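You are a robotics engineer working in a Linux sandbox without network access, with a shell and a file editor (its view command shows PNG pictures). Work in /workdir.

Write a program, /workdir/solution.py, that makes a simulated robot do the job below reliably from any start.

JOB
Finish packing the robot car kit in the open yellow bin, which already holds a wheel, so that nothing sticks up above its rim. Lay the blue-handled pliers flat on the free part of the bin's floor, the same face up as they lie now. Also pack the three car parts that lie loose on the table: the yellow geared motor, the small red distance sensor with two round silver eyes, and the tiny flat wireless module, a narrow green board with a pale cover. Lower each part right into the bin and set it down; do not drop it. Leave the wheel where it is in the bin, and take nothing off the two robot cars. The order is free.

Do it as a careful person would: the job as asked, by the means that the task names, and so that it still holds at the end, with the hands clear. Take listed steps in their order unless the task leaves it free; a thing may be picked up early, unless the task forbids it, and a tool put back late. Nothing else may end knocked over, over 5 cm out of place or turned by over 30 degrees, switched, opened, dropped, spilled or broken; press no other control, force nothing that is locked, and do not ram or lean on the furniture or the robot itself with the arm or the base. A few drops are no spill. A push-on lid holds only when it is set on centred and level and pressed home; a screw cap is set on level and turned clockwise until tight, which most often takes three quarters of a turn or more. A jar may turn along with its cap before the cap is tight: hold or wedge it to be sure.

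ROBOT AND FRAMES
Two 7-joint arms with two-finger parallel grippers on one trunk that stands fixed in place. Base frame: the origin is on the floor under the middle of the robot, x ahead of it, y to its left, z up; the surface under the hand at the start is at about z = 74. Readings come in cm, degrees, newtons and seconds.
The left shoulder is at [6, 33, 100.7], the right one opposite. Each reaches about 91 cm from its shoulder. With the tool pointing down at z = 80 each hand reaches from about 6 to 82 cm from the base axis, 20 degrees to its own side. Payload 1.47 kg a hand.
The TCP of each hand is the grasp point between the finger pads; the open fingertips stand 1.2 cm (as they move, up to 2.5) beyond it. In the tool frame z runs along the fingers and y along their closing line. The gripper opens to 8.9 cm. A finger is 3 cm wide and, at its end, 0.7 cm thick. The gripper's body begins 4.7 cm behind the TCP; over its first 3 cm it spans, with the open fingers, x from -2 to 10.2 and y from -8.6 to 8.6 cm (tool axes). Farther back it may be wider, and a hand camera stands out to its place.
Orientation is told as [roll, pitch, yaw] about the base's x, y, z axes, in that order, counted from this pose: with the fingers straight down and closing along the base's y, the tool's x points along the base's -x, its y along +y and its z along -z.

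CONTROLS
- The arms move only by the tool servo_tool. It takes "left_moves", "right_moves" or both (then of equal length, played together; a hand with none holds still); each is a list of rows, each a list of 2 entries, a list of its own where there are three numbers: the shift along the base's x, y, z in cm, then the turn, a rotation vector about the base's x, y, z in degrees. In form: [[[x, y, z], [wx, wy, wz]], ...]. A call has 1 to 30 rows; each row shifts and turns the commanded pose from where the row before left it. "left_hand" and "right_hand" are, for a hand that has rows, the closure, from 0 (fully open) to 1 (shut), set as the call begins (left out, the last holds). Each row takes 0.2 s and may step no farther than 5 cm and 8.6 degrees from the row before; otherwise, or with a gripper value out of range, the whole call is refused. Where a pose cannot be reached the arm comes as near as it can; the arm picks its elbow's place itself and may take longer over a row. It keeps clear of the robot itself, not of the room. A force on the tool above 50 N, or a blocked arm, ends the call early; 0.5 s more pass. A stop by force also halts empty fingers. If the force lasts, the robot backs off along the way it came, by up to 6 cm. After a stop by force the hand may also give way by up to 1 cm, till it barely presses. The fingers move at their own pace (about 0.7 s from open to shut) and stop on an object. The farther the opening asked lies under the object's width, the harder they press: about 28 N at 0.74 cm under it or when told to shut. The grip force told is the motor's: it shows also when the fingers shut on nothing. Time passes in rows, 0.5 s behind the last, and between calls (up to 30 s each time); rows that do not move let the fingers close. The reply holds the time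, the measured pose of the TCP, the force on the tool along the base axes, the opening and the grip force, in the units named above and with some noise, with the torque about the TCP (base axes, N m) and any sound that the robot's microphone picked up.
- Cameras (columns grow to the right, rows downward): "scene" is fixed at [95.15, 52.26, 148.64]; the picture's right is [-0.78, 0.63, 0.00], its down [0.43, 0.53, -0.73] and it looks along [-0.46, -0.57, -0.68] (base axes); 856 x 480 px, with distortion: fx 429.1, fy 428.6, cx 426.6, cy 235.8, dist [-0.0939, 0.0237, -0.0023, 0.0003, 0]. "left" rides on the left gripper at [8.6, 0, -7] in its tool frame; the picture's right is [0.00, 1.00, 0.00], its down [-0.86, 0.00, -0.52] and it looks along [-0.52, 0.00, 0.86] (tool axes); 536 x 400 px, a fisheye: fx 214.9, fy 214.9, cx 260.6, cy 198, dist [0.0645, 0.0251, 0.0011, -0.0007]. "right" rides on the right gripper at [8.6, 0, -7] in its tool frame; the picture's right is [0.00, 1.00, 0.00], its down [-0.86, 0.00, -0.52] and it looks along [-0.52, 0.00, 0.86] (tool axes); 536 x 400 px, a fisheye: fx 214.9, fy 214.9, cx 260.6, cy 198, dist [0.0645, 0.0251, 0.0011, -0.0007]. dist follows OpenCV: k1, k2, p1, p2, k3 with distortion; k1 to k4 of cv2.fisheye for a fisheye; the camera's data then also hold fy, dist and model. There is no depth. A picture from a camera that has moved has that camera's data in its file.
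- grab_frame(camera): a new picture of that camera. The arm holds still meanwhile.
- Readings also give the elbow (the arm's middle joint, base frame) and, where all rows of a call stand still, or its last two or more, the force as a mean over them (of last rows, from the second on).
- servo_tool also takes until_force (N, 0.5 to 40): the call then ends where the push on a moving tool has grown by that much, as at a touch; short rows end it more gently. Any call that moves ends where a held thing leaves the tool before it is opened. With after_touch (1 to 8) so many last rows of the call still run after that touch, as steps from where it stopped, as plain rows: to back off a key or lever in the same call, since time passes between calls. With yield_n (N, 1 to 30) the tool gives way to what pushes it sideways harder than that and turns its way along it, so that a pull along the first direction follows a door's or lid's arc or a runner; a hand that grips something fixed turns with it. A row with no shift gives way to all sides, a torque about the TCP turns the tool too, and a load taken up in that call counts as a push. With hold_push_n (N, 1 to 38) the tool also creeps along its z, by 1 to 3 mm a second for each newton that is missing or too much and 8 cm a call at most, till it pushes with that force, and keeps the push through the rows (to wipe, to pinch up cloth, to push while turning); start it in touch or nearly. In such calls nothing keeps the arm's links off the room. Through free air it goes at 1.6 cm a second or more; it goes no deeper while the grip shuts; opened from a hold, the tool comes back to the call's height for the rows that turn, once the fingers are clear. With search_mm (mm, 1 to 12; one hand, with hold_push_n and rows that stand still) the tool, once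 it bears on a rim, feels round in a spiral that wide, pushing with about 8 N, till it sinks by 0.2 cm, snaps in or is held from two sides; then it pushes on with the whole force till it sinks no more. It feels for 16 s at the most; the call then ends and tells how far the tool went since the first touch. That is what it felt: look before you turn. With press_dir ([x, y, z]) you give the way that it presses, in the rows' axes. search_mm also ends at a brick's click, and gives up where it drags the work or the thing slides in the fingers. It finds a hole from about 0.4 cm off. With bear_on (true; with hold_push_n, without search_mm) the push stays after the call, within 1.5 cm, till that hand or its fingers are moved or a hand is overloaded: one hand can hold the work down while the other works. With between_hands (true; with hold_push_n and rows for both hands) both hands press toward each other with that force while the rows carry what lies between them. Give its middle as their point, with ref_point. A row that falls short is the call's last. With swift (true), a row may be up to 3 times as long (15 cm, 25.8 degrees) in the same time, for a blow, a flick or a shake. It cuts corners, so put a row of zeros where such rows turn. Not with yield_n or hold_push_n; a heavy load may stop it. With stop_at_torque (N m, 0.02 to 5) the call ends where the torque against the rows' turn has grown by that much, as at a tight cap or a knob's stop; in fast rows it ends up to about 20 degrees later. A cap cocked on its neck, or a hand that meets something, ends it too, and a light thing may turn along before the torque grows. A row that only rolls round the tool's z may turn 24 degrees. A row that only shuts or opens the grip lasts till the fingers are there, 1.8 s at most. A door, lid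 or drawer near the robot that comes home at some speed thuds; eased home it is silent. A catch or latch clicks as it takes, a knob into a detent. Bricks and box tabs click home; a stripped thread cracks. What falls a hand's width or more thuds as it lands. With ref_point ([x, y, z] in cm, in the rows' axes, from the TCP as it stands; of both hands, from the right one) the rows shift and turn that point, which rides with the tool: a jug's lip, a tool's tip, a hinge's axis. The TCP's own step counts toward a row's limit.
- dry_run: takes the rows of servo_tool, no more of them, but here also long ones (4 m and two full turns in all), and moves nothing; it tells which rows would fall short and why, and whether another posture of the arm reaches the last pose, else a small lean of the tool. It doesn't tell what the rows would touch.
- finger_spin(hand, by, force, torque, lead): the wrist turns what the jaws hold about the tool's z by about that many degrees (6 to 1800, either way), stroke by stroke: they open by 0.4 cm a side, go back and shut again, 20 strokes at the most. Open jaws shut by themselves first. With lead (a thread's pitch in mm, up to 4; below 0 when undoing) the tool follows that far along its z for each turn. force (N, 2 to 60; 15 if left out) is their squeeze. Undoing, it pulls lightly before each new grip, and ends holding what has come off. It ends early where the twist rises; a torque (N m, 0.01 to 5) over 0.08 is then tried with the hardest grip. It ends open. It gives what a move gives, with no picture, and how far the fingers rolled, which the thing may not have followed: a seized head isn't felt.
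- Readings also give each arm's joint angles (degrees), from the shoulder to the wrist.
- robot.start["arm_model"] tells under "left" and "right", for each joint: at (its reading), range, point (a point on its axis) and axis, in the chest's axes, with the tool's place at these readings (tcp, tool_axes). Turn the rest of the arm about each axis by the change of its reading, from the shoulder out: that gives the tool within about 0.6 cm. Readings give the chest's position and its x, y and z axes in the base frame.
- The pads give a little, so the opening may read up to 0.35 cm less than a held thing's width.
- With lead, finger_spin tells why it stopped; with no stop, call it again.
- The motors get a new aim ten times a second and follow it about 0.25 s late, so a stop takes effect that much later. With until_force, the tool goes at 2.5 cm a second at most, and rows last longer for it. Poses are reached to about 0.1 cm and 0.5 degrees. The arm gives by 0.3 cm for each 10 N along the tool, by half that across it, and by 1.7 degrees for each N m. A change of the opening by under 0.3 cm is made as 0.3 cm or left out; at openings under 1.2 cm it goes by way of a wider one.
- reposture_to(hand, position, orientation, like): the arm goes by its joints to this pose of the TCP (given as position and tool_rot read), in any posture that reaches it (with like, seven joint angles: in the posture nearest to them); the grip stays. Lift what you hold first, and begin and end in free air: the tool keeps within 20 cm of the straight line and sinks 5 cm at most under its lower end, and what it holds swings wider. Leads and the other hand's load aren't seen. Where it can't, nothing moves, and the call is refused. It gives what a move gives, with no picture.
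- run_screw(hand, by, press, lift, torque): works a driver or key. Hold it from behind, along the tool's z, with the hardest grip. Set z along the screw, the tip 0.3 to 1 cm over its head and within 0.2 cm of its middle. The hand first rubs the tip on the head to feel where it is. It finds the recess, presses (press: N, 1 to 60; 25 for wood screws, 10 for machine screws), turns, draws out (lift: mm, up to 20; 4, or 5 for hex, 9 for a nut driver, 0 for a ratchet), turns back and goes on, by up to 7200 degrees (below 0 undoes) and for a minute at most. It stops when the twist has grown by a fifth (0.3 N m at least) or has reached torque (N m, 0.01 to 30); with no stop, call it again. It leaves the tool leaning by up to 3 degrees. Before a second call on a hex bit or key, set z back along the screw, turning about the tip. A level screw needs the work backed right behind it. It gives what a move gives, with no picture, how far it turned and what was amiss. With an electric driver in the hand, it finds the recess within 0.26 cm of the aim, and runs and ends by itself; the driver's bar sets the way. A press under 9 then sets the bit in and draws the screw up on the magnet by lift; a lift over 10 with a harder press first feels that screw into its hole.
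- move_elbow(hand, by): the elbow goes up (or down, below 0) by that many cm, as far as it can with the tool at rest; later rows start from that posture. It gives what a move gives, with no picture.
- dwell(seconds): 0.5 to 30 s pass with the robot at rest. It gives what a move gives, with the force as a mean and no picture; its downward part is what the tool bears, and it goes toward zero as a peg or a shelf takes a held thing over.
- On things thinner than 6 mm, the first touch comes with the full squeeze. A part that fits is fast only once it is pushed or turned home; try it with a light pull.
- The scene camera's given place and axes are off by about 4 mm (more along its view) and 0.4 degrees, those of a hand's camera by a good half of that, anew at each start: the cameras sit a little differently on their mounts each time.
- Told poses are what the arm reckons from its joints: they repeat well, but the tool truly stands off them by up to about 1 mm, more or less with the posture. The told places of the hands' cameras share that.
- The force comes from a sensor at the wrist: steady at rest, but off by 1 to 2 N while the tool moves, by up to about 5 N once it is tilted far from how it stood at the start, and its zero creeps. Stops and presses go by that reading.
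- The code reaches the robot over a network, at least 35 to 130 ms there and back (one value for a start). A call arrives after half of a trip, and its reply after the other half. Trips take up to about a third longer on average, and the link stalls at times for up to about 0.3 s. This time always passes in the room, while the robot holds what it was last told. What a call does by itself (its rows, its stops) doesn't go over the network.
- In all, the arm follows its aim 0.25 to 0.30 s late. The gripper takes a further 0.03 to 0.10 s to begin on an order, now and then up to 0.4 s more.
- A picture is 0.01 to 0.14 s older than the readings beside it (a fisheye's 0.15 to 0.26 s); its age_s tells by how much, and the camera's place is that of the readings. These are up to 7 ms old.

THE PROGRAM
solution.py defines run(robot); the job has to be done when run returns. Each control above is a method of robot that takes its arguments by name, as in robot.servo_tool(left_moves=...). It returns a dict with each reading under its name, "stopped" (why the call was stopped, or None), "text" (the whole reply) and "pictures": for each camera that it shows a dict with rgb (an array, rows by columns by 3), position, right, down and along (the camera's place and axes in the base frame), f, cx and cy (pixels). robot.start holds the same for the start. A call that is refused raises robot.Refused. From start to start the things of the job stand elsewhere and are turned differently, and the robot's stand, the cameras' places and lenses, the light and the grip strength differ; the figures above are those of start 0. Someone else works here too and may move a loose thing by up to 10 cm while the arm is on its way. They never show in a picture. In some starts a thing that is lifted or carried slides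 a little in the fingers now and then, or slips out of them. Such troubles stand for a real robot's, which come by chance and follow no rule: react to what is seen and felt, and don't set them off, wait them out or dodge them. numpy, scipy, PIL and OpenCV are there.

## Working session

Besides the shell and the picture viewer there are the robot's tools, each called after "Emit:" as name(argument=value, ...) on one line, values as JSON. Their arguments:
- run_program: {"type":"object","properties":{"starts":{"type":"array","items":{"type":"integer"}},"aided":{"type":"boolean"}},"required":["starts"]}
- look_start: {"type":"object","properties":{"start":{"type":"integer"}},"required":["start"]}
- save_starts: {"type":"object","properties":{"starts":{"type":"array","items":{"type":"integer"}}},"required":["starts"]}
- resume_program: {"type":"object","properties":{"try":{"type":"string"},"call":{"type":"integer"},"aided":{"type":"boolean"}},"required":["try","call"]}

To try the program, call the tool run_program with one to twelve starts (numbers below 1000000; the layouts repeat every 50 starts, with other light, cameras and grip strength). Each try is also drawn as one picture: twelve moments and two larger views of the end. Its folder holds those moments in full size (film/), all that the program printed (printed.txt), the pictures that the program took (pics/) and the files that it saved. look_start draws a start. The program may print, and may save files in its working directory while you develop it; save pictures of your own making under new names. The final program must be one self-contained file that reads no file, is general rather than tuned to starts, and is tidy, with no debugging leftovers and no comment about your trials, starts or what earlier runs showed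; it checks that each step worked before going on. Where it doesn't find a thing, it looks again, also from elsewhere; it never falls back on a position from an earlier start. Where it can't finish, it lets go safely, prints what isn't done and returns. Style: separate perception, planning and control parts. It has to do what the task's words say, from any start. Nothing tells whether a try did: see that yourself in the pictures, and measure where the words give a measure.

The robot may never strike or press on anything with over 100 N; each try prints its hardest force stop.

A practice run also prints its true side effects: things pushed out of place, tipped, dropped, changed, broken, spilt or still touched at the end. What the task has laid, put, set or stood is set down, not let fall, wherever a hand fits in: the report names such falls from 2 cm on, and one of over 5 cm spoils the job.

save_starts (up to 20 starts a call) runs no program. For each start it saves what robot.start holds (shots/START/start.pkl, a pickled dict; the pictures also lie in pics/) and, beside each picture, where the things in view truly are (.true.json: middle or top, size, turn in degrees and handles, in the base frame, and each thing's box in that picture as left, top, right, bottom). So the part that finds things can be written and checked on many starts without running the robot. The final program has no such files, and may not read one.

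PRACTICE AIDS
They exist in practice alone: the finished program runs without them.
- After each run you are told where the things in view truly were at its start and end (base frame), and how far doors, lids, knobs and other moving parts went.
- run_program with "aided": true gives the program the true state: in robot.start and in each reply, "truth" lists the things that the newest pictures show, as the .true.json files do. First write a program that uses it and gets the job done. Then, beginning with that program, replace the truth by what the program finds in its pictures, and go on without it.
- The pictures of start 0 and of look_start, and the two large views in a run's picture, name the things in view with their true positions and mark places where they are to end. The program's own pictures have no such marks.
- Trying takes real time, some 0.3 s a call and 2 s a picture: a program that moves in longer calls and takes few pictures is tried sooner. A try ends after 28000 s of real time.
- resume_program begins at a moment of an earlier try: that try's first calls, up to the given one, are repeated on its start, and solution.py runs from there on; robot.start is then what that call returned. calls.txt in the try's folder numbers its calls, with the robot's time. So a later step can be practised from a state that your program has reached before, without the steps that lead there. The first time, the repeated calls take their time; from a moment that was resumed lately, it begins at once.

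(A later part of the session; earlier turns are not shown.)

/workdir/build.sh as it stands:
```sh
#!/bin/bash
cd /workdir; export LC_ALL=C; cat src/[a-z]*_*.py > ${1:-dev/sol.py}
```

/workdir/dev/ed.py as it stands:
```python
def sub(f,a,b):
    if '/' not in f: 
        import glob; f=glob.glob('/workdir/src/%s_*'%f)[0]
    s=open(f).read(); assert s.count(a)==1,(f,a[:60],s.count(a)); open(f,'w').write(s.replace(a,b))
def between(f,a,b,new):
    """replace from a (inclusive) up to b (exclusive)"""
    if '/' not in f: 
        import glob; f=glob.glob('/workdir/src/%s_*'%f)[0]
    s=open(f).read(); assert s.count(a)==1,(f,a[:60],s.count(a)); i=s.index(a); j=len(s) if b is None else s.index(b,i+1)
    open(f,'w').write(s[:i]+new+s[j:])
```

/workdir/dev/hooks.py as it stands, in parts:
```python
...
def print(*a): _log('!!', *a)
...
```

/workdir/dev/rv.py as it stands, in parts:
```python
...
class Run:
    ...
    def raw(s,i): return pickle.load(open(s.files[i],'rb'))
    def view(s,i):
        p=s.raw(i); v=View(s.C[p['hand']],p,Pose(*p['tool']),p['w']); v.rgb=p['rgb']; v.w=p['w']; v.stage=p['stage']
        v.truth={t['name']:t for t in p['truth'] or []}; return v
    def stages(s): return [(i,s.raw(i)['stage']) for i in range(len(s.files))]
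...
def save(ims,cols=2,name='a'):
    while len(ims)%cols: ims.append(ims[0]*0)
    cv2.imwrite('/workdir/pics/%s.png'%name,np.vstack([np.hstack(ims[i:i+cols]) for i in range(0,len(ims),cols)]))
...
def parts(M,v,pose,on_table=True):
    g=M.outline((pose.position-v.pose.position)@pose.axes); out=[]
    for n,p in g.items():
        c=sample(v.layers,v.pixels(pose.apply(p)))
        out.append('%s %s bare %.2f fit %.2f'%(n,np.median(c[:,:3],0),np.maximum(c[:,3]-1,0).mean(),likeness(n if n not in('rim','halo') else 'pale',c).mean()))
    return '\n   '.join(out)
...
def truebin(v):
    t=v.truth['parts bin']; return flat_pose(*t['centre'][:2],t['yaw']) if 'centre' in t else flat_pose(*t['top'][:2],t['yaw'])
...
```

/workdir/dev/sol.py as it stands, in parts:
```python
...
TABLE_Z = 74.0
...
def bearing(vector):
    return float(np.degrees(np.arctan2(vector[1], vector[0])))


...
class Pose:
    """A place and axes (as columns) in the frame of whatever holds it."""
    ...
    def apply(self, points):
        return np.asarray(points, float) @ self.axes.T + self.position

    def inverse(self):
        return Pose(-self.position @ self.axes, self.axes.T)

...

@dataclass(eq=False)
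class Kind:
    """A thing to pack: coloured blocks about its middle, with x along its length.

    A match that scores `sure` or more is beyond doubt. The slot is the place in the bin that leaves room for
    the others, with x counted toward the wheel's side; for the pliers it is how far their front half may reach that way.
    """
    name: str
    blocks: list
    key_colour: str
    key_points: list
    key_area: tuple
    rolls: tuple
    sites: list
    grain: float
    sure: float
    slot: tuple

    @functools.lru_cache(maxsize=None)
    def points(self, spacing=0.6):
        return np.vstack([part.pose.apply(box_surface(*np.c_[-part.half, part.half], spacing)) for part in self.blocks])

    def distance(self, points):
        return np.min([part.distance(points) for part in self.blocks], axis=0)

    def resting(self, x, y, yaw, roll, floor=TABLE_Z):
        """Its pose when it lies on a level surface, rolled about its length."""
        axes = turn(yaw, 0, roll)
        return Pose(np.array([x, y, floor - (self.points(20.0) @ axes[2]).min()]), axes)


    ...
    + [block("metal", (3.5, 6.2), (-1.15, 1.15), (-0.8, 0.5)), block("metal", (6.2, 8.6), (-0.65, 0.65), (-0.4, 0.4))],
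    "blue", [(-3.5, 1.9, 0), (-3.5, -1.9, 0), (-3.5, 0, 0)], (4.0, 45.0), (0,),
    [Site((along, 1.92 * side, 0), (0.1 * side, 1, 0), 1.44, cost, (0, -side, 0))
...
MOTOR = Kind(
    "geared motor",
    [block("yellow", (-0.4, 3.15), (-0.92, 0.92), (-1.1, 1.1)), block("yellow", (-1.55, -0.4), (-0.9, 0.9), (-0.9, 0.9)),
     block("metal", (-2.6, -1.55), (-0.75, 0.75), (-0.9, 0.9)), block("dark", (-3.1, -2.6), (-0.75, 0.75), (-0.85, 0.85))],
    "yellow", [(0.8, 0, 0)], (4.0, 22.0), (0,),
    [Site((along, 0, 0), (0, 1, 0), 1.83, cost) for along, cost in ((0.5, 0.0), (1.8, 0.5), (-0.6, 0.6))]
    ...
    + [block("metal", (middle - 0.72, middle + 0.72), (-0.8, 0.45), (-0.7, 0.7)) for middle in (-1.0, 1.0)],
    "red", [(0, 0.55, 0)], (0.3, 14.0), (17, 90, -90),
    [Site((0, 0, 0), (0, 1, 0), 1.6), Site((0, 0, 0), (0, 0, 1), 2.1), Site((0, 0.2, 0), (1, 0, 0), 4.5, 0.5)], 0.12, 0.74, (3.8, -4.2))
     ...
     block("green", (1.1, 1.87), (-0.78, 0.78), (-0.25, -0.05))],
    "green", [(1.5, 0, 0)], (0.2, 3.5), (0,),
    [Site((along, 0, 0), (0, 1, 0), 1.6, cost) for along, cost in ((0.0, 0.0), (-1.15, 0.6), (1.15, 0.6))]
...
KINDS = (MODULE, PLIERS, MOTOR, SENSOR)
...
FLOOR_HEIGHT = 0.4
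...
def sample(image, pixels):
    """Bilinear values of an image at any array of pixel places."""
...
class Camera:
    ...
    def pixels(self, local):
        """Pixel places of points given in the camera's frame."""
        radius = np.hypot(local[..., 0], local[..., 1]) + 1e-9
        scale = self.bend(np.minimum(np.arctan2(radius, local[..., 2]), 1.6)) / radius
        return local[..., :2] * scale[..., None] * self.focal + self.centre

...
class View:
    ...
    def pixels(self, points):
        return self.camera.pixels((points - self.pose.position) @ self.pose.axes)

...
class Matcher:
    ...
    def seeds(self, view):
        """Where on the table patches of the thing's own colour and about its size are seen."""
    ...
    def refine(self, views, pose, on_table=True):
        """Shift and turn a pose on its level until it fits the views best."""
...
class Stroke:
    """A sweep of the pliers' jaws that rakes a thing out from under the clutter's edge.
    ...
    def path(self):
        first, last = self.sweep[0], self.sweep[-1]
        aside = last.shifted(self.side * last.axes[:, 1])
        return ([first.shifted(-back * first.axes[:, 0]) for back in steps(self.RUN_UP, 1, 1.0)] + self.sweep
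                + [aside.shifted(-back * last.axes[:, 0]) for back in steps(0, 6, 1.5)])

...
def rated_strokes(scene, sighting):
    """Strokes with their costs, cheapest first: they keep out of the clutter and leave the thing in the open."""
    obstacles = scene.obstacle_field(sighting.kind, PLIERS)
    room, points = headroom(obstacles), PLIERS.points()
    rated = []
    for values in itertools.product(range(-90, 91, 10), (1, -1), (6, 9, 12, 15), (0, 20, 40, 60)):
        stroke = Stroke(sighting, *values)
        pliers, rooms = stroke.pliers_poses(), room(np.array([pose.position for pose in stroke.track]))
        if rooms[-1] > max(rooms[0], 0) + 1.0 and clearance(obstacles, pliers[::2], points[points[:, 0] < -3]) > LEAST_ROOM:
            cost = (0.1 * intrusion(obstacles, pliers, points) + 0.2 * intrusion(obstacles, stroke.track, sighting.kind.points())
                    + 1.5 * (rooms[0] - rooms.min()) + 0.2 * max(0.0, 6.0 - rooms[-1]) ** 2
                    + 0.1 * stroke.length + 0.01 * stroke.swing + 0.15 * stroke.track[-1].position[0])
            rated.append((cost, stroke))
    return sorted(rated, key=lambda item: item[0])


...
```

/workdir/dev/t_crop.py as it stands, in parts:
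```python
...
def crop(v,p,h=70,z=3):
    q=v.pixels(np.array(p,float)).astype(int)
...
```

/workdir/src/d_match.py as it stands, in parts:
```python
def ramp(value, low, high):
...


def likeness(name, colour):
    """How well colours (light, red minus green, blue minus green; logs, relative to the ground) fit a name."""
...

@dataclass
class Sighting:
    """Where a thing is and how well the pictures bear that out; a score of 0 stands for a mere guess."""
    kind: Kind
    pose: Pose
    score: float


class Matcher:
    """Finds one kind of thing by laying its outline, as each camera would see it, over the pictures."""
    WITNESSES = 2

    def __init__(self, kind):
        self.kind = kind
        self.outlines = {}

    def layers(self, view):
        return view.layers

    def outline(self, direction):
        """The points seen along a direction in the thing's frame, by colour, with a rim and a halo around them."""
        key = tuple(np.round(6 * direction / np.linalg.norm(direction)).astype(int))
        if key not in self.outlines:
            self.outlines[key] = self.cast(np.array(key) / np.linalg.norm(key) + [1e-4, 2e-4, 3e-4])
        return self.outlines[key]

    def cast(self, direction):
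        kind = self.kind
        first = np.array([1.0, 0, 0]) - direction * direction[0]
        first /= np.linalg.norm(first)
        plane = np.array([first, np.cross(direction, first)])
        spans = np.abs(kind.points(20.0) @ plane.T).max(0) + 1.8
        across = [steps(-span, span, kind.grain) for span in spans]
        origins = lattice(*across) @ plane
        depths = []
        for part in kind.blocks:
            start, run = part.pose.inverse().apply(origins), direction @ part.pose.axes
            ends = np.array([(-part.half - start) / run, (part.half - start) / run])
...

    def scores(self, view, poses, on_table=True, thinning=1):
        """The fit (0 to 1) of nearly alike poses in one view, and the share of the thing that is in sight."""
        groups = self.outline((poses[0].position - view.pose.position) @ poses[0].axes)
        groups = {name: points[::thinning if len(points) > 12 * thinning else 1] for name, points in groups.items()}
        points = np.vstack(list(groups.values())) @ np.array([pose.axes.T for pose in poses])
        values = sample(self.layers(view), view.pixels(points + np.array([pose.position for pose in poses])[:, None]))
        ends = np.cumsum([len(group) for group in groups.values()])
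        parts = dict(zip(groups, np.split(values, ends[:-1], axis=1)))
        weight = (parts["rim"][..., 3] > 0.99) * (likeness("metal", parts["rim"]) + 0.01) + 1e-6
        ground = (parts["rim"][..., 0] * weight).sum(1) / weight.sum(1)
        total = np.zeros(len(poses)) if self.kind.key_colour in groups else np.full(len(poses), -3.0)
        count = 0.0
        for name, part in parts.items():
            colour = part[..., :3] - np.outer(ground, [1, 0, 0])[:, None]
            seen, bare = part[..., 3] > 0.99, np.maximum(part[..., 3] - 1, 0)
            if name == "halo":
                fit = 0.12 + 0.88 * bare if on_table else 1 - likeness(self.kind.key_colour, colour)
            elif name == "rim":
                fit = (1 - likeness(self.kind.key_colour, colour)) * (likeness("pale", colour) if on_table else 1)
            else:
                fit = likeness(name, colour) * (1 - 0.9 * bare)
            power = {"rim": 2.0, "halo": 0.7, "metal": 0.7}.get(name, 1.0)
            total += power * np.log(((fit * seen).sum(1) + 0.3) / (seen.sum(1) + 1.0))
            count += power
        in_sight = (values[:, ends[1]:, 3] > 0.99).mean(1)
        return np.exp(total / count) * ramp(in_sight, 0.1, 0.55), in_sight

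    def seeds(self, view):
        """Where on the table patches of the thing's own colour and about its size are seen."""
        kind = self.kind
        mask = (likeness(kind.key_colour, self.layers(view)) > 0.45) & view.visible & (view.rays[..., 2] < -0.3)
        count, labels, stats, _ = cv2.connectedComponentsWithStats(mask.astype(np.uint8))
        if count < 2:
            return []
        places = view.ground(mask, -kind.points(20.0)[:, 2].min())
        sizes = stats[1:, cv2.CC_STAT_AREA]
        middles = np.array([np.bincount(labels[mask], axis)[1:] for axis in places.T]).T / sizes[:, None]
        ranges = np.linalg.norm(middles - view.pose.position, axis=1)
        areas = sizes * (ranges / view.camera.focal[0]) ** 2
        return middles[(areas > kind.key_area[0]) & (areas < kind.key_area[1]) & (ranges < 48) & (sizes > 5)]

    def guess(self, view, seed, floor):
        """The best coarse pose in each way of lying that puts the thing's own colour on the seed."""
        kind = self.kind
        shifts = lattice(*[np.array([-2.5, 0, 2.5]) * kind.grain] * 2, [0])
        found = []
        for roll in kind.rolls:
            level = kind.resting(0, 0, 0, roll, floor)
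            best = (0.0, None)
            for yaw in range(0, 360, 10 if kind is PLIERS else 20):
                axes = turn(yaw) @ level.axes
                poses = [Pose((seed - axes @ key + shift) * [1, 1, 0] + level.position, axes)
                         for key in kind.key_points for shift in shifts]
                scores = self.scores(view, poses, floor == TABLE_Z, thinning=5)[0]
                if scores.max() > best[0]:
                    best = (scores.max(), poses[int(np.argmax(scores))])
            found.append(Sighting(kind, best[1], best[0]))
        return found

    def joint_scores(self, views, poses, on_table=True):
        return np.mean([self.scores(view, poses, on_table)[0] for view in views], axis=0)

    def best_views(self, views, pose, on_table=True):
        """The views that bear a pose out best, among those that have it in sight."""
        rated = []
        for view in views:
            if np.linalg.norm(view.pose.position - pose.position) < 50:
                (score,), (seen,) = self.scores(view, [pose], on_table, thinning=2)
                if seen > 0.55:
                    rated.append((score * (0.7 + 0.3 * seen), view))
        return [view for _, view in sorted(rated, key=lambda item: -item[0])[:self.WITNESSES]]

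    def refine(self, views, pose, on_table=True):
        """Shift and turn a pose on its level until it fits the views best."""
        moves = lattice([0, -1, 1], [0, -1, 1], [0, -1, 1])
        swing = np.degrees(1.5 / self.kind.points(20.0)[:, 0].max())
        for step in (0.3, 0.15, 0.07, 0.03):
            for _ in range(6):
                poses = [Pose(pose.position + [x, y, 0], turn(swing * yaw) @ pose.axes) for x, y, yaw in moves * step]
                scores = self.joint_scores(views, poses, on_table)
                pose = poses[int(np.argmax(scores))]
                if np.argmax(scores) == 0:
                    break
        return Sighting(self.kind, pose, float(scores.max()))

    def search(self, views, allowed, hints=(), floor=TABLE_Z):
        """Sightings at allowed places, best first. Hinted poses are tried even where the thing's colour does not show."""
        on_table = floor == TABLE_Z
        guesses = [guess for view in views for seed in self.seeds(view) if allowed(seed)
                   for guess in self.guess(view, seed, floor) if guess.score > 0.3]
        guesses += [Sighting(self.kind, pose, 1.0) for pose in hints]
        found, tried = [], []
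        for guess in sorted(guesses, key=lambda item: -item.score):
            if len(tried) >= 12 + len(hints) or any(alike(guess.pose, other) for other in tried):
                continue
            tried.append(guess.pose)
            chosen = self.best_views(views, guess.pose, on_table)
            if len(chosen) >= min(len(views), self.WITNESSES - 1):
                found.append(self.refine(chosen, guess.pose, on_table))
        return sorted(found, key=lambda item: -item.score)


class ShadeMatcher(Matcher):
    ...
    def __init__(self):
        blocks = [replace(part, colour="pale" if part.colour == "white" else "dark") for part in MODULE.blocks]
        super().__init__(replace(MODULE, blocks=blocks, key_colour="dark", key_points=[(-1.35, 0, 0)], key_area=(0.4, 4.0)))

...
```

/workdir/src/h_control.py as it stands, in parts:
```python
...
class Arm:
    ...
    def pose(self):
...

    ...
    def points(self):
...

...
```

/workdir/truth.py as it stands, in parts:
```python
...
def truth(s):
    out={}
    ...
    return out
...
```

```bash
cd /workdir; python - <<'E'
import sys; sys.path.insert(0,'dev')
from ed import *
sub('g','''    for values in itertools.product(range(-90, 91, 10), (1, -1), (6, 9, 12, 15), (0, 20, 40, 60)):
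        stroke = Stroke(sighting, *values)
''','''    shapes = [(length, swing) for length in (6, 9, 12, 15) for swing in (0, 20, 40, 60) if swing <= 5 * length]
    for course, side, shape in itertools.product(range(-90, 91, 10), (1, -1), shapes):
        stroke = Stroke(sighting, course, side, *shape)
''')
E
./build.sh; cd dev; cat rv.py t_inbin.py t_crop.py; python t_rake.py | grep -v '^0'; ls ../runs | tr '\n' ' '
```

```text
import sys; sys.path.insert(0,'/workdir/dev'); sys.path.insert(0,'/workdir')
import numpy as np, cv2, glob, pickle, time
from cam import tile
import sol
from sol import *
np.set_printoptions(precision=2, suppress=True, linewidth=170)
class Run:
    def __init__(s,name):
        s.dir=sorted(glob.glob('/workdir/runs/%s*'%name))[0]; s.files=sorted(glob.glob(s.dir+'/v*.pkl')); s.C={}
        P=[]
        for f in s.files[:14]:
            p=pickle.load(open(f,'rb'))
            if p['stage']=='survey': P.append(p)
        for h in('left','right'):
            Q=[p for p in P if p['hand']==h]
            s.C[h]=Camera(Q[0],Pose(*Q[0]['tool'])); s.C[h].calibrate(Q)
            if hasattr(s.C[h],'balance'): s.C[h].balance([(p,Pose(*p['tool']),p['w']) for p in Q])
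    def raw(s,i): return pickle.load(open(s.files[i],'rb'))
    def view(s,i):
        p=s.raw(i); v=View(s.C[p['hand']],p,Pose(*p['tool']),p['w']); v.rgb=p['rgb']; v.w=p['w']; v.stage=p['stage']
        v.truth={t['name']:t for t in p['truth'] or []}; return v
    def stages(s): return [(i,s.raw(i)['stage']) for i in range(len(s.files))]
def bgr(v): return np.ascontiguousarray(v.rgb[...,::-1])
def dots(im,v,pts,col=(255,0,255),z=1):
    for q in v.pixels(pts): cv2.circle(im,tuple((q*z).round().astype(int)),0,col,-1)
    return im
def save(ims,cols=2,name='a'):
    while len(ims)%cols: ims.append(ims[0]*0)
    cv2.imwrite('/workdir/pics/%s.png'%name,np.vstack([np.hstack(ims[i:i+cols]) for i in range(0,len(ims),cols)]))
from data import truepose, show
def parts(M,v,pose,on_table=True):
    g=M.outline((pose.position-v.pose.position)@pose.axes); out=[]
    for n,p in g.items():
        c=sample(v.layers,v.pixels(pose.apply(p)))
        out.append('%s %s bare %.2f fit %.2f'%(n,np.median(c[:,:3],0),np.maximum(c[:,3]-1,0).mean(),likeness(n if n not in('rim','halo') else 'pale',c).mean()))
    return '\n   '.join(out)
KN={k.name:k for k in KINDS}
def carried(R,i,v):
    l=R.raw(i)['load']; return l and Sighting(KN[l['kind']],v.tool@Pose(*l['held']),1)
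def truebin(v):
    t=v.truth['parts bin']; return flat_pose(*t['centre'][:2],t['yaw']) if 'centre' in t else flat_pose(*t['top'][:2],t['yaw'])
import gzip
def load_scene(path):
    d=pickle.load(gzip.open(glob.glob('/workdir/runs/'+path)[0],'rb'))
    sc=Scene(Pose(*d['bin']),d['wheel']); c=sc.clutter
    c.solid=np.unpackbits(d['solid'])[:c.solid.size].reshape(c.solid.shape).astype(bool); c.table=d['table']
    sc.loose={KN[k]:Sighting(KN[k],Pose(*v),1) for k,v in d['loose'].items()}
    sc.packed={KN[k]:Pose(*v) for k,v in d['packed'].items()}
    K={h:Kinematics(d['start'],h) for h in('left','right')}
    r=d['readings']
    tools={h:Pose(np.array(r[h+'_position']),tool_axes(*r[h+'_tool_rot'][::-1])) for h in K}
    joints={h:np.radians(r[h+'_joint angles']) for h in K}
    loads={h:Load(KN[l[0]],KN[l[0]].sites[l[1]],Pose(*l[2]),l[3],l[4]) for h,l in d['loads'].items()}
    return sc,K,tools,joints,loads
class FakeTeam: pass
def rebuild(name,last=None,kinds=(MODULE,),poses=None):
    R=Run(name); S=R.stages(); sv=[R.view(i) for i,s in S if s=='survey']
    sc=Scout(FakeTeam()); b=find_bin(sv); sc.scene=Scene(b,find_wheel(sv,b))
    for k in KINDS: sc.note(sc.sightings(k,sv),k.sure)
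    for k,p in (poses or {}).items(): sc.scene.loose[k]=Sighting(k,p,1)
    for v in sv: sc.map(v)
    for k in KINDS:
        if k not in kinds and k is not SENSOR: sc.scene.loose.pop(k,None)
    for i,s in S:
        if s in('plan','search') and (last is None or i<=last): sc.map(R.view(i))
    return sc.scene,R
from rv import *
ims=[]
for n in ('016_start10','016_start12','016_start16','017_start3','017_start19','017_start18'):
    R=Run(n); I=[i for i,s in R.stages() if s=='confirm'][-2:]
    for i in I[:1] if n>'016_start2' else I[1:]:
        v=R.view(i); b=truebin(v); q=v.pixels(b.apply([0,0,0.4])).astype(int)
        im=cv2.copyMakeBorder(bgr(v),100,100,100,100,0)[q[1]:q[1]+200,q[0]:q[0]+200]
        ims.append(cv2.resize(im,(400,400),interpolation=cv2.INTER_CUBIC))
save(ims,3)
from rv import *
def crop(v,p,h=70,z=3):
    q=v.pixels(np.array(p,float)).astype(int)
    im=cv2.copyMakeBorder(bgr(v),h*3,h*3,h*3,h*3,0)[q[1]+2*h:q[1]+4*h,q[0]+2*h:q[0]+4*h]
    return cv2.resize(im,(2*h*z,2*h*z),interpolation=cv2.INTER_CUBIC)
if __name__=='__main__':
    ims=[]
    R=Run('021_start51')
    for i in (20,23,26): ims.append(crop(R.view(i),[79.6,14.2,78]))
    R=Run('021_start65'); I=[i for i,s in R.stages() if s=='plan']
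    for i in (I[0],I[2],I[3]): ims.append(crop(R.view(i),[81.4,11.9,78]))
    save(ims,3)
    left (-3.2, -1.92, 0) 1 30 tipdir 0.9 | 0 1 15 60 end [70.25  3.44 74.25] room 3.1 hand 1.2 3.9s
    then (0.8, -20, False)
    left (-3.2, -1.92, 0) 1 30 tipdir 0.9 | -10 1 15 60 end [68.18  5.38 74.25] room 4.4 hand 1.1 3.8s
    then (0.1, 0, False)
    left (-3.2, 1.92, 0) 1 48 tipdir 0.7 | 20 -1 15 60 end [67.85 18.07 74.25] room 3.7 hand 1.4 4.1s
    then (0.2, -10, False)
    left (-3.2, 1.92, 0) 1 48 tipdir 0.7 | 20 -1 15 60 end [67.92 18.08 74.25] room 3.6 hand 1.0 4.0s
    then (0.2, -10, False)
    left (-3.2, 1.92, 0) 1 30 tipdir 0.9 | 40 -1 15 60 end [61.01 19.62 74.25] room 6.2 hand 2.4 7.2s
    then (0.1, 10, False)
002_start0 003_start0 004_start0 005_start1 005_start15 005_start2 005_start7 006_start7 007_start0 008_start0 009_start1 010_start0 010_start12 010_start13 010_start14 010_start16 010_start17 010_start18 010_start3 010_start4 010_start6 010_start8 011_start0 012_start0 013_start0 014_start3 014_start4 014_start5 014_start6 014_start8 014_start9 015_start3 016_start10 016_start11 016_start12 016_start13 016_start14 016_start16 016_start17 017_start1 017_start15 017_start18 017_start19 017_start2 017_start3 017_start7 018_start1 019_start7 020_start7 021_start50 021_start51 021_start52 021_start54 021_start55 021_start56 021_start58 021_start59 021_start61 021_start63 021_start65 021_start68 022_start1 022_start15 022_start51 022_start65 023_start1 023_start15 024_start1 024_start15 024_start51 024_start57 024_start65 024_start7 025_start1 025_start15 026_start1 026_start15 026_start7 027_start101 027_start115 027_start51 027_start57 027_start65 028_start51 028_start57 028_start65 
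```

```bash
cd /workdir/dev; cat > t_inbin.py <<'E'
from rv import *
from t_crop import crop
ims=[]
for n in ('021_start50','021_start54','021_start58','021_start63','028_start51','028_start57','021_start68','021_start56'):
    R=Run(n); I=[i for i,s in R.stages() if s=='confirm'][-2:]
    v=R.view(I[0]); b=truebin(v); ims.append(crop(v,b.apply([0,-1,0.4]),80,2))
save(ims,4)
print(R.raw(I[0])['scene'], R.raw(I[0])['truth'][0])
E
python t_inbin.py
```

```text
{'bin': (array([41.08, 14.92, 74.  ]), array([[ 1.  ,  0.01,  0.  ],
       [-0.01,  1.  , -0.  ],
       [-0.  ,  0.  ,  1.  ]])), 'packed': {'pliers': (array([-2.78, -1.69,  1.61]), array([[ 0.07, -0.98,  0.17],
       [ 1.  ,  0.07,  0.  ],
       [-0.01,  0.17,  0.99]])), 'geared motor': (array([ 3.12, -0.62,  1.58]), array([[-1.  ,  0.  ,  0.  ],
       [-0.  , -1.  , -0.08],
       [ 0.  , -0.08,  1.  ]])), 'wireless module': (array([ 2.45, -6.68,  0.89]), array([[ 0.57, -0.75,  0.33],
       [ 0.81,  0.58, -0.06],
       [-0.15,  0.3 ,  0.94]])), 'distance sensor': (array([ 4.66, -6.23,  2.11]), array([[ 0.06, -0.99, -0.13],
       [ 0.97,  0.03,  0.25],
       [-0.24, -0.14,  0.96]]))}} {'name': 'pliers', 'centre': [38.9, 13.5, 75.2], 'size': [17.3, 4.0, 1.6], 'yaw': 85.0, 'tilt': 1, 'foot_top_z': [74.2, 76.1], 'handles': [[37.8, 9.6, 75.1]]}
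```

View /workdir/pics/a.png

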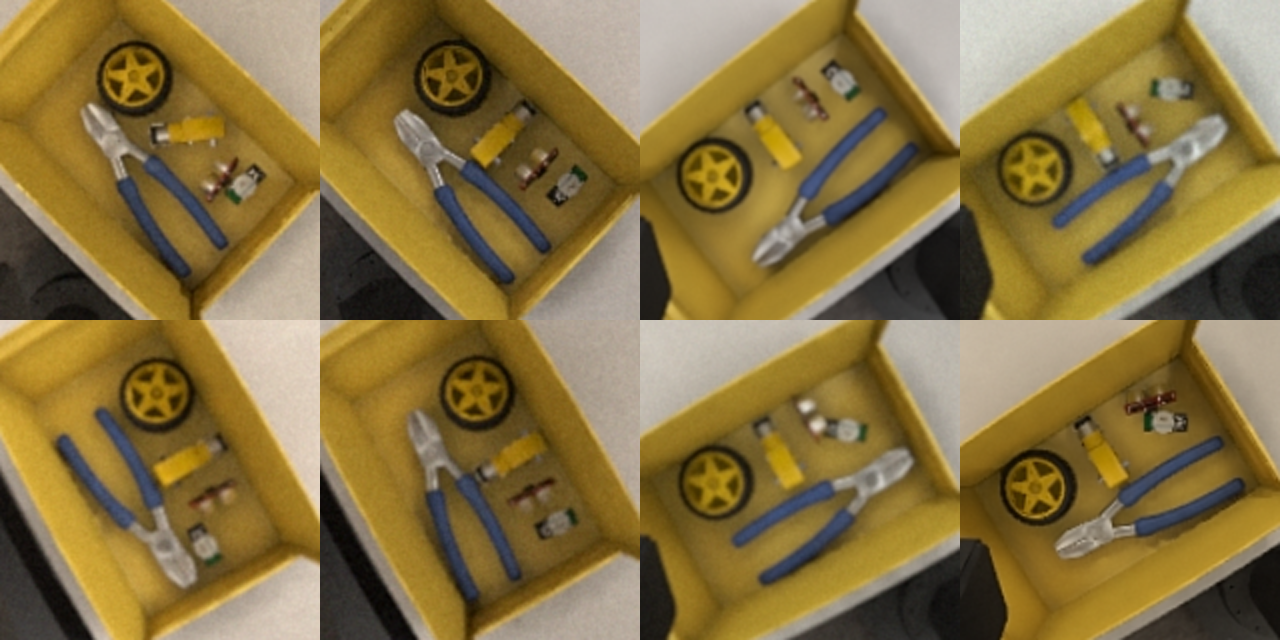

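```bash
cd /workdir; cp -r src bak/src_029a; grep -n "key_\|on_table\|floor" src/d_match.py src/h_control.py src/f_space.py src/e_bin.py | grep -v "^src/d_match" ; python - <<'E'
import sys,re; sys.path.insert(0,'dev')
from ed import *
sub('bb','''@dataclass(eq=False)
class Kind:''','''@dataclass
class Mark:
    """A patch of colour that gives a thing away: where its middle may lie on the thing, and the range of its area."""
    colour: str
    points: list
    area: tuple


@dataclass(eq=False)
class Kind:''')
sub('bb','''    key_colour: str
    key_points: list
    key_area: tuple
''','''    mark: Mark
''')
sub('bb','''"blue", [(-3.5, 1.9, 0), (-3.5, -1.9, 0), (-3.5, 0, 0)], (4.0, 45.0),''','''Mark("blue", [(-3.5, 1.9, 0), (-3.5, -1.9, 0), (-3.5, 0, 0)], (4.0, 45.0)),''')
sub('bb','''"yellow", [(0.8, 0, 0)], (4.0, 22.0),''','''Mark("yellow", [(0.8, 0, 0)], (4.0, 22.0)),''')
sub('bb','''"red", [(0, 0.55, 0)], (0.3, 14.0),''','''Mark("red", [(0, 0.55, 0)], (0.3, 14.0)),''')
sub('bb','''"green", [(1.5, 0, 0)], (0.2, 3.5),''','''Mark("green", [(1.5, 0, 0)], (0.2, 3.5)),''')
between('d','''class Matcher:''','''    def outline(self''','''class Matcher:
    """Finds one kind of thing on the table by laying its outline, as each camera would see it, over the pictures."""
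    LEVEL = TABLE_Z
    WITNESSES = 2
    WEIGHTS = {"rim": 2.0, "halo": 0.7, "metal": 0.7}

    def __init__(self, kind):
        self.kind, self.mark = kind, kind.mark
        self.outlines = {}

    def layers(self, view):
        return view.layers

    def fit(self, name, colour, bare):
        """How well colours, and whether they are the bare table's, suit the part of the outline with that name."""
        if name == "halo":
            return 0.12 + 0.88 * bare
        if name == "rim":
            return (1 - likeness(self.mark.colour, colour)) * likeness("pale", colour)
        return likeness(name, colour) * (1 - 0.9 * bare)

''')
sub('d','def scores(self, view, poses, on_table=True, thinning=1)','def scores(self, view, poses, thinning=1)')
between('d','''        total = np.zeros(len(poses)) if''','''        in_sight = (values''','''        total = np.full(len(poses), 0.0 if self.mark.colour in groups else -3.0)
        weights = [self.WEIGHTS.get(name, 1.0) for name in parts]
        for (name, part), weight in zip(parts.items(), weights):
            fit = self.fit(name, part[..., :3] - np.outer(ground, [1, 0, 0])[:, None], np.maximum(part[..., 3] - 1, 0))
            seen = part[..., 3] > 0.99
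            total += weight * np.log(((fit * seen).sum(1) + 0.3) / (seen.sum(1) + 1.0))
''')
sub('d','np.exp(total / count)','np.exp(total / sum(weights))')
sub('d','''        weight = (parts["rim"][..., 3] > 0.99) * (likeness("metal", parts["rim"]) + 0.01) + 1e-6
        ground = (parts["rim"][..., 0] * weight).sum(1) / weight.sum(1)
''','''        grey = (parts["rim"][..., 3] > 0.99) * (likeness("metal", parts["rim"]) + 0.01) + 1e-6
        ground = np.average(parts["rim"][..., 0], axis=1, weights=grey)
''')
sub('d','''"""Where on the table patches of the thing's own colour and about its size are seen."""
        kind = self.kind
        mask = (likeness(kind.key_colour, ''','''"""Where patches like the thing's mark are seen."""
        mask = (likeness(self.mark.colour, ''')
sub('d','places = view.ground(mask, -kind.points(20.0)[:, 2].min())','places = view.ground(mask, self.LEVEL - TABLE_Z - self.kind.points(20.0)[:, 2].min())')
sub('d','(areas > kind.key_area[0]) & (areas < kind.key_area[1])','(areas > self.mark.area[0]) & (areas < self.mark.area[1])')
sub('d','''def guess(self, view, seed, floor):
        """The best coarse pose in each way of lying that puts the thing's own colour on the seed."""''','''def guess(self, view, seed):
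        """The best coarse pose in each way of lying that puts the thing's mark on the seed."""''')
sub('d','kind.resting(0, 0, 0, roll, floor)','kind.resting(0, 0, 0, roll, self.LEVEL)')
sub('d','for key in kind.key_points for','for key in self.mark.points for')
sub('d','self.scores(view, poses, floor == TABLE_Z, thinning=5)','self.scores(view, poses, thinning=5)')
between('d','''    def joint_scores(''','''    def best_views(''','')
s=open('src/d_match.py').read()
s=s.replace(', on_table=True','').replace('self.joint_scores(views, poses, on_table)','np.mean([self.scores(view, poses)[0] for view in views], axis=0)').replace(', on_table','').replace(', floor=TABLE_Z','').replace('        on_table = floor == TABLE_Z\n','').replace('seed, floor)','seed)')
s=s.replace("even where the thing's colour does not show","even where the thing's mark does not show")
s=s.replace('key_colour="dark", key_points=[(-1.35, 0, 0)], key_area=(0.4, 4.0)))','mark=Mark("dark", [(-1.35, 0, 0)], (0.4, 4.0))))')
s+='''

class BinMatcher(Matcher):
    """Finds a thing on the bin's yellow floor. The motor's yellow is only a little brighter, so its can gives it away."""
    LEVEL = TABLE_Z + FLOOR_HEIGHT
    WEIGHTS = {"rim": 1.5, "halo": 0.0}

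    def __init__(self, kind):
        super().__init__(kind)
        if kind is MOTOR:
            self.mark = Mark("metal", [(-2.3, 0, 0)], (0.5, 6.0))

    def fit(self, name, colour, bare):
        yellow = likeness("yellow", colour)
        if name == "rim":
            return yellow * (ramp(colour[..., 0], 0.3, 0.1) if self.kind is MOTOR else 1)
        if name == "yellow":
            return yellow * ramp(colour[..., 0], 0.0, 0.2)
        if name in ("metal", "white"):
            return (1 - yellow) * ramp(colour[..., 2] - colour[..., 1], 0.3, 0.1) * ramp(colour[..., 0], -0.5, -0.1)
        return likeness(name, colour)

'''
open('src/d_match.py','w').write(s)
E
./build.sh; cd dev; cat > t_binstat.py <<'E'
from rv import *
import os
names=sorted(os.path.basename(d) for d in glob.glob('/workdir/runs/021_*')+glob.glob('/workdir/runs/02[68]_*'))
M={k:BinMatcher(k) for k in KINDS}; S={k:([],[]) for k in KINDS}
for n in names:
    R=Run(n); I=[i for i,s in R.stages() if s=='confirm']; out=[]
    for a,b in zip(I[::2],I[1::2]):
        if a not in (I[0],I[-2],I[2]): continue
        V=[R.view(a)]; raw=R.raw(a); bp=Pose(*raw['scene']['bin']); inb=lambda p:(np.abs(bp.inverse().apply(p)[:2])<[7.3,11.5]).all()
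        for k in KINDS:
            f=M[k].search(V,inb); t=V[0].truth.get(k.name); packed=k.name in raw['scene']['packed']
            sc=f[0].score if f else 0
            if packed:
                e=np.linalg.norm(f[0].pose.position[:2]-t['centre'][:2]) if f and t else -1
                S[k][0].append((round(sc,2),round(e,1),n[2:]+'#%d'%a))
            else: S[k][1].append((round(sc,2),n[2:]+'#%d'%a))
for k in KINDS:
    T,F=S[k]; print(k.name,len(T),'median',np.median([t[0] for t in T]),'err',np.percentile([t[1] for t in T],[50,90,100]),[(float(a),float(b),c) for a,b,c in sorted(T)[:6]],'\n  false',len(F),sorted(F)[-4:])
E
time python t_binstat.py
```

```text
src/h_control.py:430:    def put_on_table(self, arm, tool):
src/h_control.py:445:            self.put_on_table(arm, tool)
wireless module 23 median 0.41 err [0.2 0.3 0.5] [(0.0, -1.0, '1_start59#26'), (0.0, -1.0, '1_start63#26'), (0.0, -1.0, '6_start7#69'), (0.35, 0.3, '1_start51#41'), (0.36, 0.0, '8_start57#68'), (0.37, 0.5, '8_start51#50')] 
  false 31 [(0, '6_start15#114'), (0, '6_start15#118'), (0, '6_start7#57'), (0, '6_start7#61')]
pliers 51 median 0.5 err [0.9 1.1 1.3] [(0.47, 0.7, '1_start63#18'), (0.47, 0.7, '1_start63#26'), (0.47, 1.1, '1_start63#14'), (0.48, 0.5, '1_start61#20'), (0.48, 0.5, '1_start61#24'), (0.48, 0.8, '1_start59#14')] 
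  false 3 [(0, '8_start51#43'), (0, '8_start57#53'), (0, '8_start65#35')]
geared motor 33 median 0.5 err [0.3  4.34 7.2 ] [(0.0, -1.0, '1_start63#18'), (0.0, -1.0, '1_start65#18'), (0.0, -1.0, '6_start7#61'), (0.0, -1.0, '6_start7#69'), (0.34, 2.1, '1_start61#24'), (0.36, 7.1, '8_start57#68')] 
  false 21 [(0.4, '8_start51#50'), (0.4, '8_start57#53'), (0.45, '8_start65#42'), (0.48, '8_start65#35')]
distance sensor 18 median 0.0 err [-1.   -0.61  0.5 ] [(0.0, -1.0, '1_start50#29'), (0.0, -1.0, '1_start51#41'), (0.0, -1.0, '1_start54#26'), (0.0, -1.0, '1_start55#47'), (0.0, -1.0, '1_start58#32'), (0.0, -1.0, '1_start59#26')] 
  false 36 [(0, '8_start57#53'), (0, '8_start57#60'), (0, '8_start65#35'), (0, '8_start65#42')]
real	0m18.035s
user	0m17.379s
sys	0m0.613s
```

```bash
cd /workdir/dev; cat > t_binparts.py <<'E'
from rv import *
M={k:BinMatcher(k) for k in KINDS}
for n in ('021_start50','021_start63','028_start57'):
    R=Run(n); a=[i for i,s in R.stages() if s=='confirm'][-2]; v=R.view(a); raw=R.raw(a); bp=Pose(*raw['scene']['bin'])
    for k in KINDS:
        p=bp@Pose(*raw['scene']['packed'][k.name]); 
        f=max((M[k].refine([v],k.resting(*p.position[:2],bearing(p.axes[:,0]),r,74.4)) for r in k.rolls),key=lambda s:s.score)
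        g=M[k].outline((f.pose.position-v.pose.position)@f.pose.axes); L=sample(v.layers,v.pixels(f.pose.apply(g['rim']))); gr=np.average(L[:,0],weights=likeness('metal',L)+0.01)
        o=[]
        for nm,q in g.items():
            if nm=='halo': continue
            c=sample(v.layers,v.pixels(f.pose.apply(q)))[:,:3]-[gr,0,0]; o.append('%s %s %.2f'%(nm,np.median(c,0),M[k].fit(nm,c,0).mean()))
        print(n[-3:],k.name[:4],'%.2f g %.2f'%(f.score,gr),' | '.join(o))
E
python t_binparts.py
```

```text
t50 wire 0.43 g -0.37 rim [-0.24  0.12 -0.59] 0.32 | dark [-0.51  0.11 -0.33] 0.32 | green [-0.57 -0.15 -0.58] 0.43 | white [ 0.08  0.02 -0.06] 0.95
t50 plie 0.48 g -0.68 rim [-0.01  0.13 -0.54] 0.28 | blue [-0.29 -0.13  0.27] 0.53 | metal [ 0.42  0.02 -0.03] 0.98
t50 gear 0.49 g -0.72 rim [ 0.02  0.16 -0.67] 0.48 | dark [-0.38  0.08 -0.26] 0.31 | metal [ 0.13  0.07 -0.2 ] 0.90 | yellow [ 0.12  0.18 -1.  ] 0.44
t50 dist 0.41 g -0.89 rim [ 0.16  0.17 -0.59] 0.35 | metal [ 0.38  0.13 -0.35] 0.87 | red [-0.02  0.27 -0.31] 0.25
t63 wire 0.38 g -0.46 rim [-0.24  0.13 -0.6 ] 0.31 | dark [-0.6   0.08 -0.23] 0.43 | green [-0.32 -0.07 -0.46] 0.17 | white [ 0.11  0.01 -0.08] 0.96
t63 plie 0.47 g -0.62 rim [-0.02  0.12 -0.53] 0.27 | blue [-0.25 -0.12  0.26] 0.53 | metal [ 0.29  0.01 -0.03] 0.97
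t63 gear 0.42 g -0.82 rim [ 0.12  0.15 -0.64] 0.36 | dark [-0.2  -0.04  0.12] 0.14 | metal [ 0.01  0.03 -0.13] 0.93 | yellow [ 0.25  0.17 -1.26] 0.74
t63 dist 0.39 g -0.78 rim [ 0.11  0.16 -0.62] 0.39 | metal [ 0.25  0.14 -0.43] 0.83 | red [-0.04  0.24 -0.33] 0.18
t57 wire 0.36 g -0.55 rim [-0.24  0.14 -0.6 ] 0.32 | dark [-0.52  0.1  -0.31] 0.35 | green [-0.58 -0.05 -0.61] 0.16 | white [ 0.05  0.03 -0.11] 0.96
t57 plie 0.49 g -0.74 rim [-0.    0.14 -0.6 ] 0.33 | blue [-0.21 -0.1   0.23] 0.45 | metal [ 0.4   0.02 -0.05] 0.98
t57 gear 0.41 g -0.86 rim [ 0.02  0.16 -0.66] 0.48 | dark [-0.17  0.07 -0.19] 0.11 | metal [ 0.3   0.11 -0.33] 0.82 | yellow [ 0.16  0.21 -1.38] 0.59
t57 dist 0.38 g -0.94 rim [ 0.1   0.17 -0.67] 0.46 | metal [ 0.26  0.14 -0.48] 0.78 | red [ 0.04  0.26 -0.39] 0.14
```

```bash
cd /workdir; python - <<'E'
import sys,re; sys.path.insert(0,'dev')
from ed import *
between('d','''    def fit(self, name, colour, bare):
        yellow = likeness''',None,'''    def fit(self, name, colour, bare):
        """In the bin's shade all colours are weaker, and those of small parts blur into yellow."""
        light, red, blue = colour[..., 0], colour[..., 1], colour[..., 2]
        if name == "rim":
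            return ramp(-blue, 0.2, 0.5) * (ramp(light, 0.25, 0.05) if self.kind is MOTOR else 1)
        if name == "yellow":
            return ramp(-blue, 0.6, 1.0) * ramp(light, -0.05, 0.15)
        if name == "blue":
            return ramp(blue - red, -0.1, 0.3)
        if name == "green":
            return ramp(red, 0.08, -0.08) * ramp(blue, 0.0, -0.2)
        if name == "red":
            return ramp(red, 0.13, 0.25) * ramp(blue, -0.65, -0.4)
        if name == "dark":
            return ramp(light, 0.05, -0.3) * ramp(blue, -0.7, -0.4)
        return ramp(blue, -0.6, -0.3) * ramp(blue - red, 0.2, 0.05) * ramp(light, -1.0 if name == "metal" else -0.2, 0.0)

''')
sub('d','mask = (likeness(self.mark.colour, self.layers(view)) > 0.45)','mask = (self.fit(self.mark.colour, self.layers(view), 0.0) > 0.45)')
E
./build.sh; cd dev; python t_binstat.py
```

```text
wireless module 23 median 0.82 err [0.2 0.3 0.3] [(0.77, 0.2, '1_start59#26'), (0.77, 0.3, '1_start51#41'), (0.78, 0.2, '8_start57#60'), (0.79, 0.2, '8_start57#68'), (0.79, 0.3, '8_start57#53'), (0.8, 0.0, '6_start7#69')] 
  false 31 [(0, '6_start15#114'), (0, '6_start15#118'), (0, '6_start7#57'), (0, '6_start7#61')]
pliers 51 median 0.82 err [0.9 1.  1.2] [(0.78, 1.0, '1_start63#26'), (0.79, 0.9, '1_start63#14'), (0.79, 1.0, '1_start63#18'), (0.8, 0.7, '1_start61#24'), (0.8, 1.0, '1_start68#32'), (0.81, 0.7, '1_start61#20')] 
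  false 3 [(0, '8_start51#43'), (0, '8_start57#53'), (0, '8_start65#35')]
geared motor 33 median 0.68 err [0.3 2.5 7.5] [(0.0, -1.0, '1_start51#18'), (0.0, -1.0, '1_start54#18'), (0.0, -1.0, '1_start56#18'), (0.0, -1.0, '1_start59#18'), (0.0, -1.0, '6_start1#43'), (0.0, -1.0, '6_start15#118')] 
  false 21 [(0.6, '8_start51#50'), (0.6, '8_start57#53'), (0.6, '8_start65#42'), (0.63, '8_start65#35')]
distance sensor 18 median 0.7 err [0.3 0.4 1.8] [(0.47, 1.8, '1_start68#32'), (0.58, 0.3, '6_start7#69'), (0.61, 0.2, '8_start51#58'), (0.62, 0.3, '8_start65#50'), (0.65, 0.1, '1_start56#32'), (0.66, 0.3, '1_start51#41')] 
  false 36 [(0, '8_start57#53'), (0, '8_start57#60'), (0, '8_start65#35'), (0, '8_start65#42')]
```

```bash
cd /workdir; python - <<'E'
import sys,re; sys.path.insert(0,'dev')
from ed import *
between('d','''    """Finds a thing on the bin's yellow floor.''','''    def fit(self, name, colour, bare):
        """In the bin''','''    """Finds a thing on the bin's yellow floor. The motor's own yellow is only a little brighter and stronger."""
    LEVEL = TABLE_Z + FLOOR_HEIGHT
    WEIGHTS = {"rim": 1.5, "halo": 0.0, "yellow": 2.5}

    def layers(self, view):
        return view.evenly_lit

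''')
sub('d','self.kind, self.mark = kind, kind.mark','self.kind = kind')
s=open('src/d_match.py').read().replace('self.mark.','self.kind.mark.'); open('src/d_match.py','w').write(s)
sub('d','ramp(light, 0.25, 0.05) if','ramp(light, 0.3, 0.1) if')
sub('d','ramp(-blue, 0.6, 1.0) * ramp(light, -0.05, 0.15)','ramp(-blue, 0.7, 1.0) * ramp(light, 0.0, 0.2)')
E
./build.sh; cd dev; python t_binstat.py
```

```text
wireless module 23 median 0.82 err [0.2 0.3 0.3] [(0.77, 0.3, '1_start59#26'), (0.78, 0.3, '1_start51#41'), (0.79, 0.2, '8_start57#60'), (0.8, 0.2, '1_start56#32'), (0.8, 0.2, '1_start68#32'), (0.8, 0.2, '8_start57#68')] 
  false 31 [(0, '6_start15#114'), (0, '6_start15#118'), (0, '6_start7#57'), (0, '6_start7#61')]
pliers 51 median 0.82 err [0.9 1.  1.2] [(0.78, 1.0, '1_start63#26'), (0.79, 0.9, '1_start63#14'), (0.79, 1.0, '1_start63#18'), (0.8, 0.7, '1_start61#24'), (0.8, 1.0, '1_start68#32'), (0.81, 0.7, '1_start61#20')] 
  false 3 [(0, '8_start51#43'), (0, '8_start57#53'), (0, '8_start65#35')]
geared motor 33 median 0.56 err [1.8  6.14 6.7 ] [(0.4, 5.9, '1_start61#32'), (0.43, 5.7, '1_start63#18'), (0.44, 5.7, '1_start58#24'), (0.44, 6.7, '1_start55#47'), (0.45, 5.6, '1_start68#18'), (0.45, 5.7, '1_start65#18')] 
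  false 21 [(0.46, '1_start61#20'), (0.48, '1_start50#14'), (0.48, '1_start59#14'), (0.5, '8_start51#50')]
distance sensor 18 median 0.7 err [0.3 0.4 1.8] [(0.46, 1.8, '1_start68#32'), (0.58, 0.3, '6_start7#69'), (0.61, 0.2, '8_start51#58'), (0.62, 0.3, '8_start65#50'), (0.65, 0.1, '1_start56#32'), (0.66, 0.3, '1_start51#41')] 
  false 36 [(0, '8_start57#53'), (0, '8_start57#60'), (0, '8_start65#35'), (0, '8_start65#42')]
```

```bash
cd /workdir/dev; cat > t_binparts.py <<'E'
from rv import *
from t_crop import crop
k=MOTOR; M=BinMatcher(k); ims=[]
def show(v,f):
    g=M.outline((f.pose.position-v.pose.position)@f.pose.axes); L=sample(M.layers(v),v.pixels(f.pose.apply(g['rim']))); gr=np.average(L[:,0],weights=likeness('metal',L)+0.01); o=[]
    for nm,q in g.items():
        if nm=='halo': continue
        c=sample(M.layers(v),v.pixels(f.pose.apply(q)))[:,:3]-[gr,0,0]; o.append('%s %s %.2f'%(nm,np.median(c,0),M.fit(nm,c,0).mean()))
    print('%.2f g %.2f'%(f.score,gr),' | '.join(o))
for n,a in (('021_start61',32),('021_start63',18),('021_start58',24),('021_start55',47),('021_start68',18),('028_start51',58)):
    R=Run(n); v=R.view(a); raw=R.raw(a); bp=Pose(*raw['scene']['bin']); inb=lambda p:(np.abs(bp.inverse().apply(p)[:2])<[7.3,11.5]).all()
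    p=bp@Pose(*raw['scene']['packed'][k.name]); f=M.refine([v],k.resting(*p.position[:2],bearing(p.axes[:,0]),0,74.4)); show(v,f)
    F=M.search([v],inb); print('    ',[(round(s.score,2),(bp.inverse()@s.pose).position[:2]) for s in F[:2]],[bp.inverse().apply(s)[:2] for s in M.seeds(v) if inb(s)])
    v.rgb=v.rgb.copy(); ims.append(crop(v,bp.apply([0,0,0.4]),80,2)); v.rgb=(np.dstack([M.fit('yellow',M.layers(v),0)]*3)*255).astype(np.uint8); ims.append(crop(v,bp.apply([0,0,0.4]),80,2))
save(ims,4)
E
python t_binparts.py
```

```text
0.58 g -0.33 rim [ 0.28  0.16 -0.67] 0.23 | dark [-0.21  0.06 -0.15] 0.64 | metal [ 0.51  0.09 -0.23] 0.75 | yellow [ 0.38  0.18 -1.43] 0.88
     [(0.4, array([2.85, 5.56]))] [array([3.29, 5.85])]
0.70 g -0.18 rim [ 0.11  0.14 -0.66] 0.59 | dark [-0.33 -0.06  0.18] 0.90 | metal [-0.04  0.05 -0.13] 0.86 | yellow [ 0.25  0.18 -1.25] 0.66
     [(0.43, array([3.7 , 5.01]))] [array([3.34, 5.85])]
0.76 g -0.14 rim [ 0.07  0.15 -0.72] 0.82 | dark [-0.51  0.11 -0.39] 0.76 | metal [ 0.13  0.09 -0.28] 0.75 | yellow [ 0.21  0.17 -1.33] 0.73
     [(0.44, array([3.49, 5.05]))] [array([3.54, 5.69])]
0.77 g -0.07 rim [-0.    0.15 -0.67] 0.90 | dark [-0.33  0.08 -0.3 ] 0.78 | metal [ 0.48  0.05 -0.15] 0.95 | yellow [ 0.17  0.19 -1.42] 0.64
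     [(0.44, array([2.8 , 5.54]))] [array([3.18, 5.56])]
0.76 g -0.14 rim [ 0.08  0.15 -0.69] 0.77 | dark [-0.37  0.12 -0.36] 0.78 | metal [ 0.14  0.1  -0.29] 0.77 | yellow [ 0.21  0.18 -1.35] 0.76
     [(0.45, array([3.56, 5.01]))] [array([3.3 , 5.69])]
0.78 g -0.10 rim [ 0.05  0.17 -0.78] 0.93 | dark [-0.47  0.17 -0.54] 0.46 | metal [ 0.26  0.12 -0.33] 0.74 | yellow [ 0.34  0.19 -1.4 ] 0.91
     [(0.78, array([ 3.16, -0.56])), (0.45, array([2.53, 5.85]))] [array([2.95, 5.69]), array([ 1.72, -0.54])]
```

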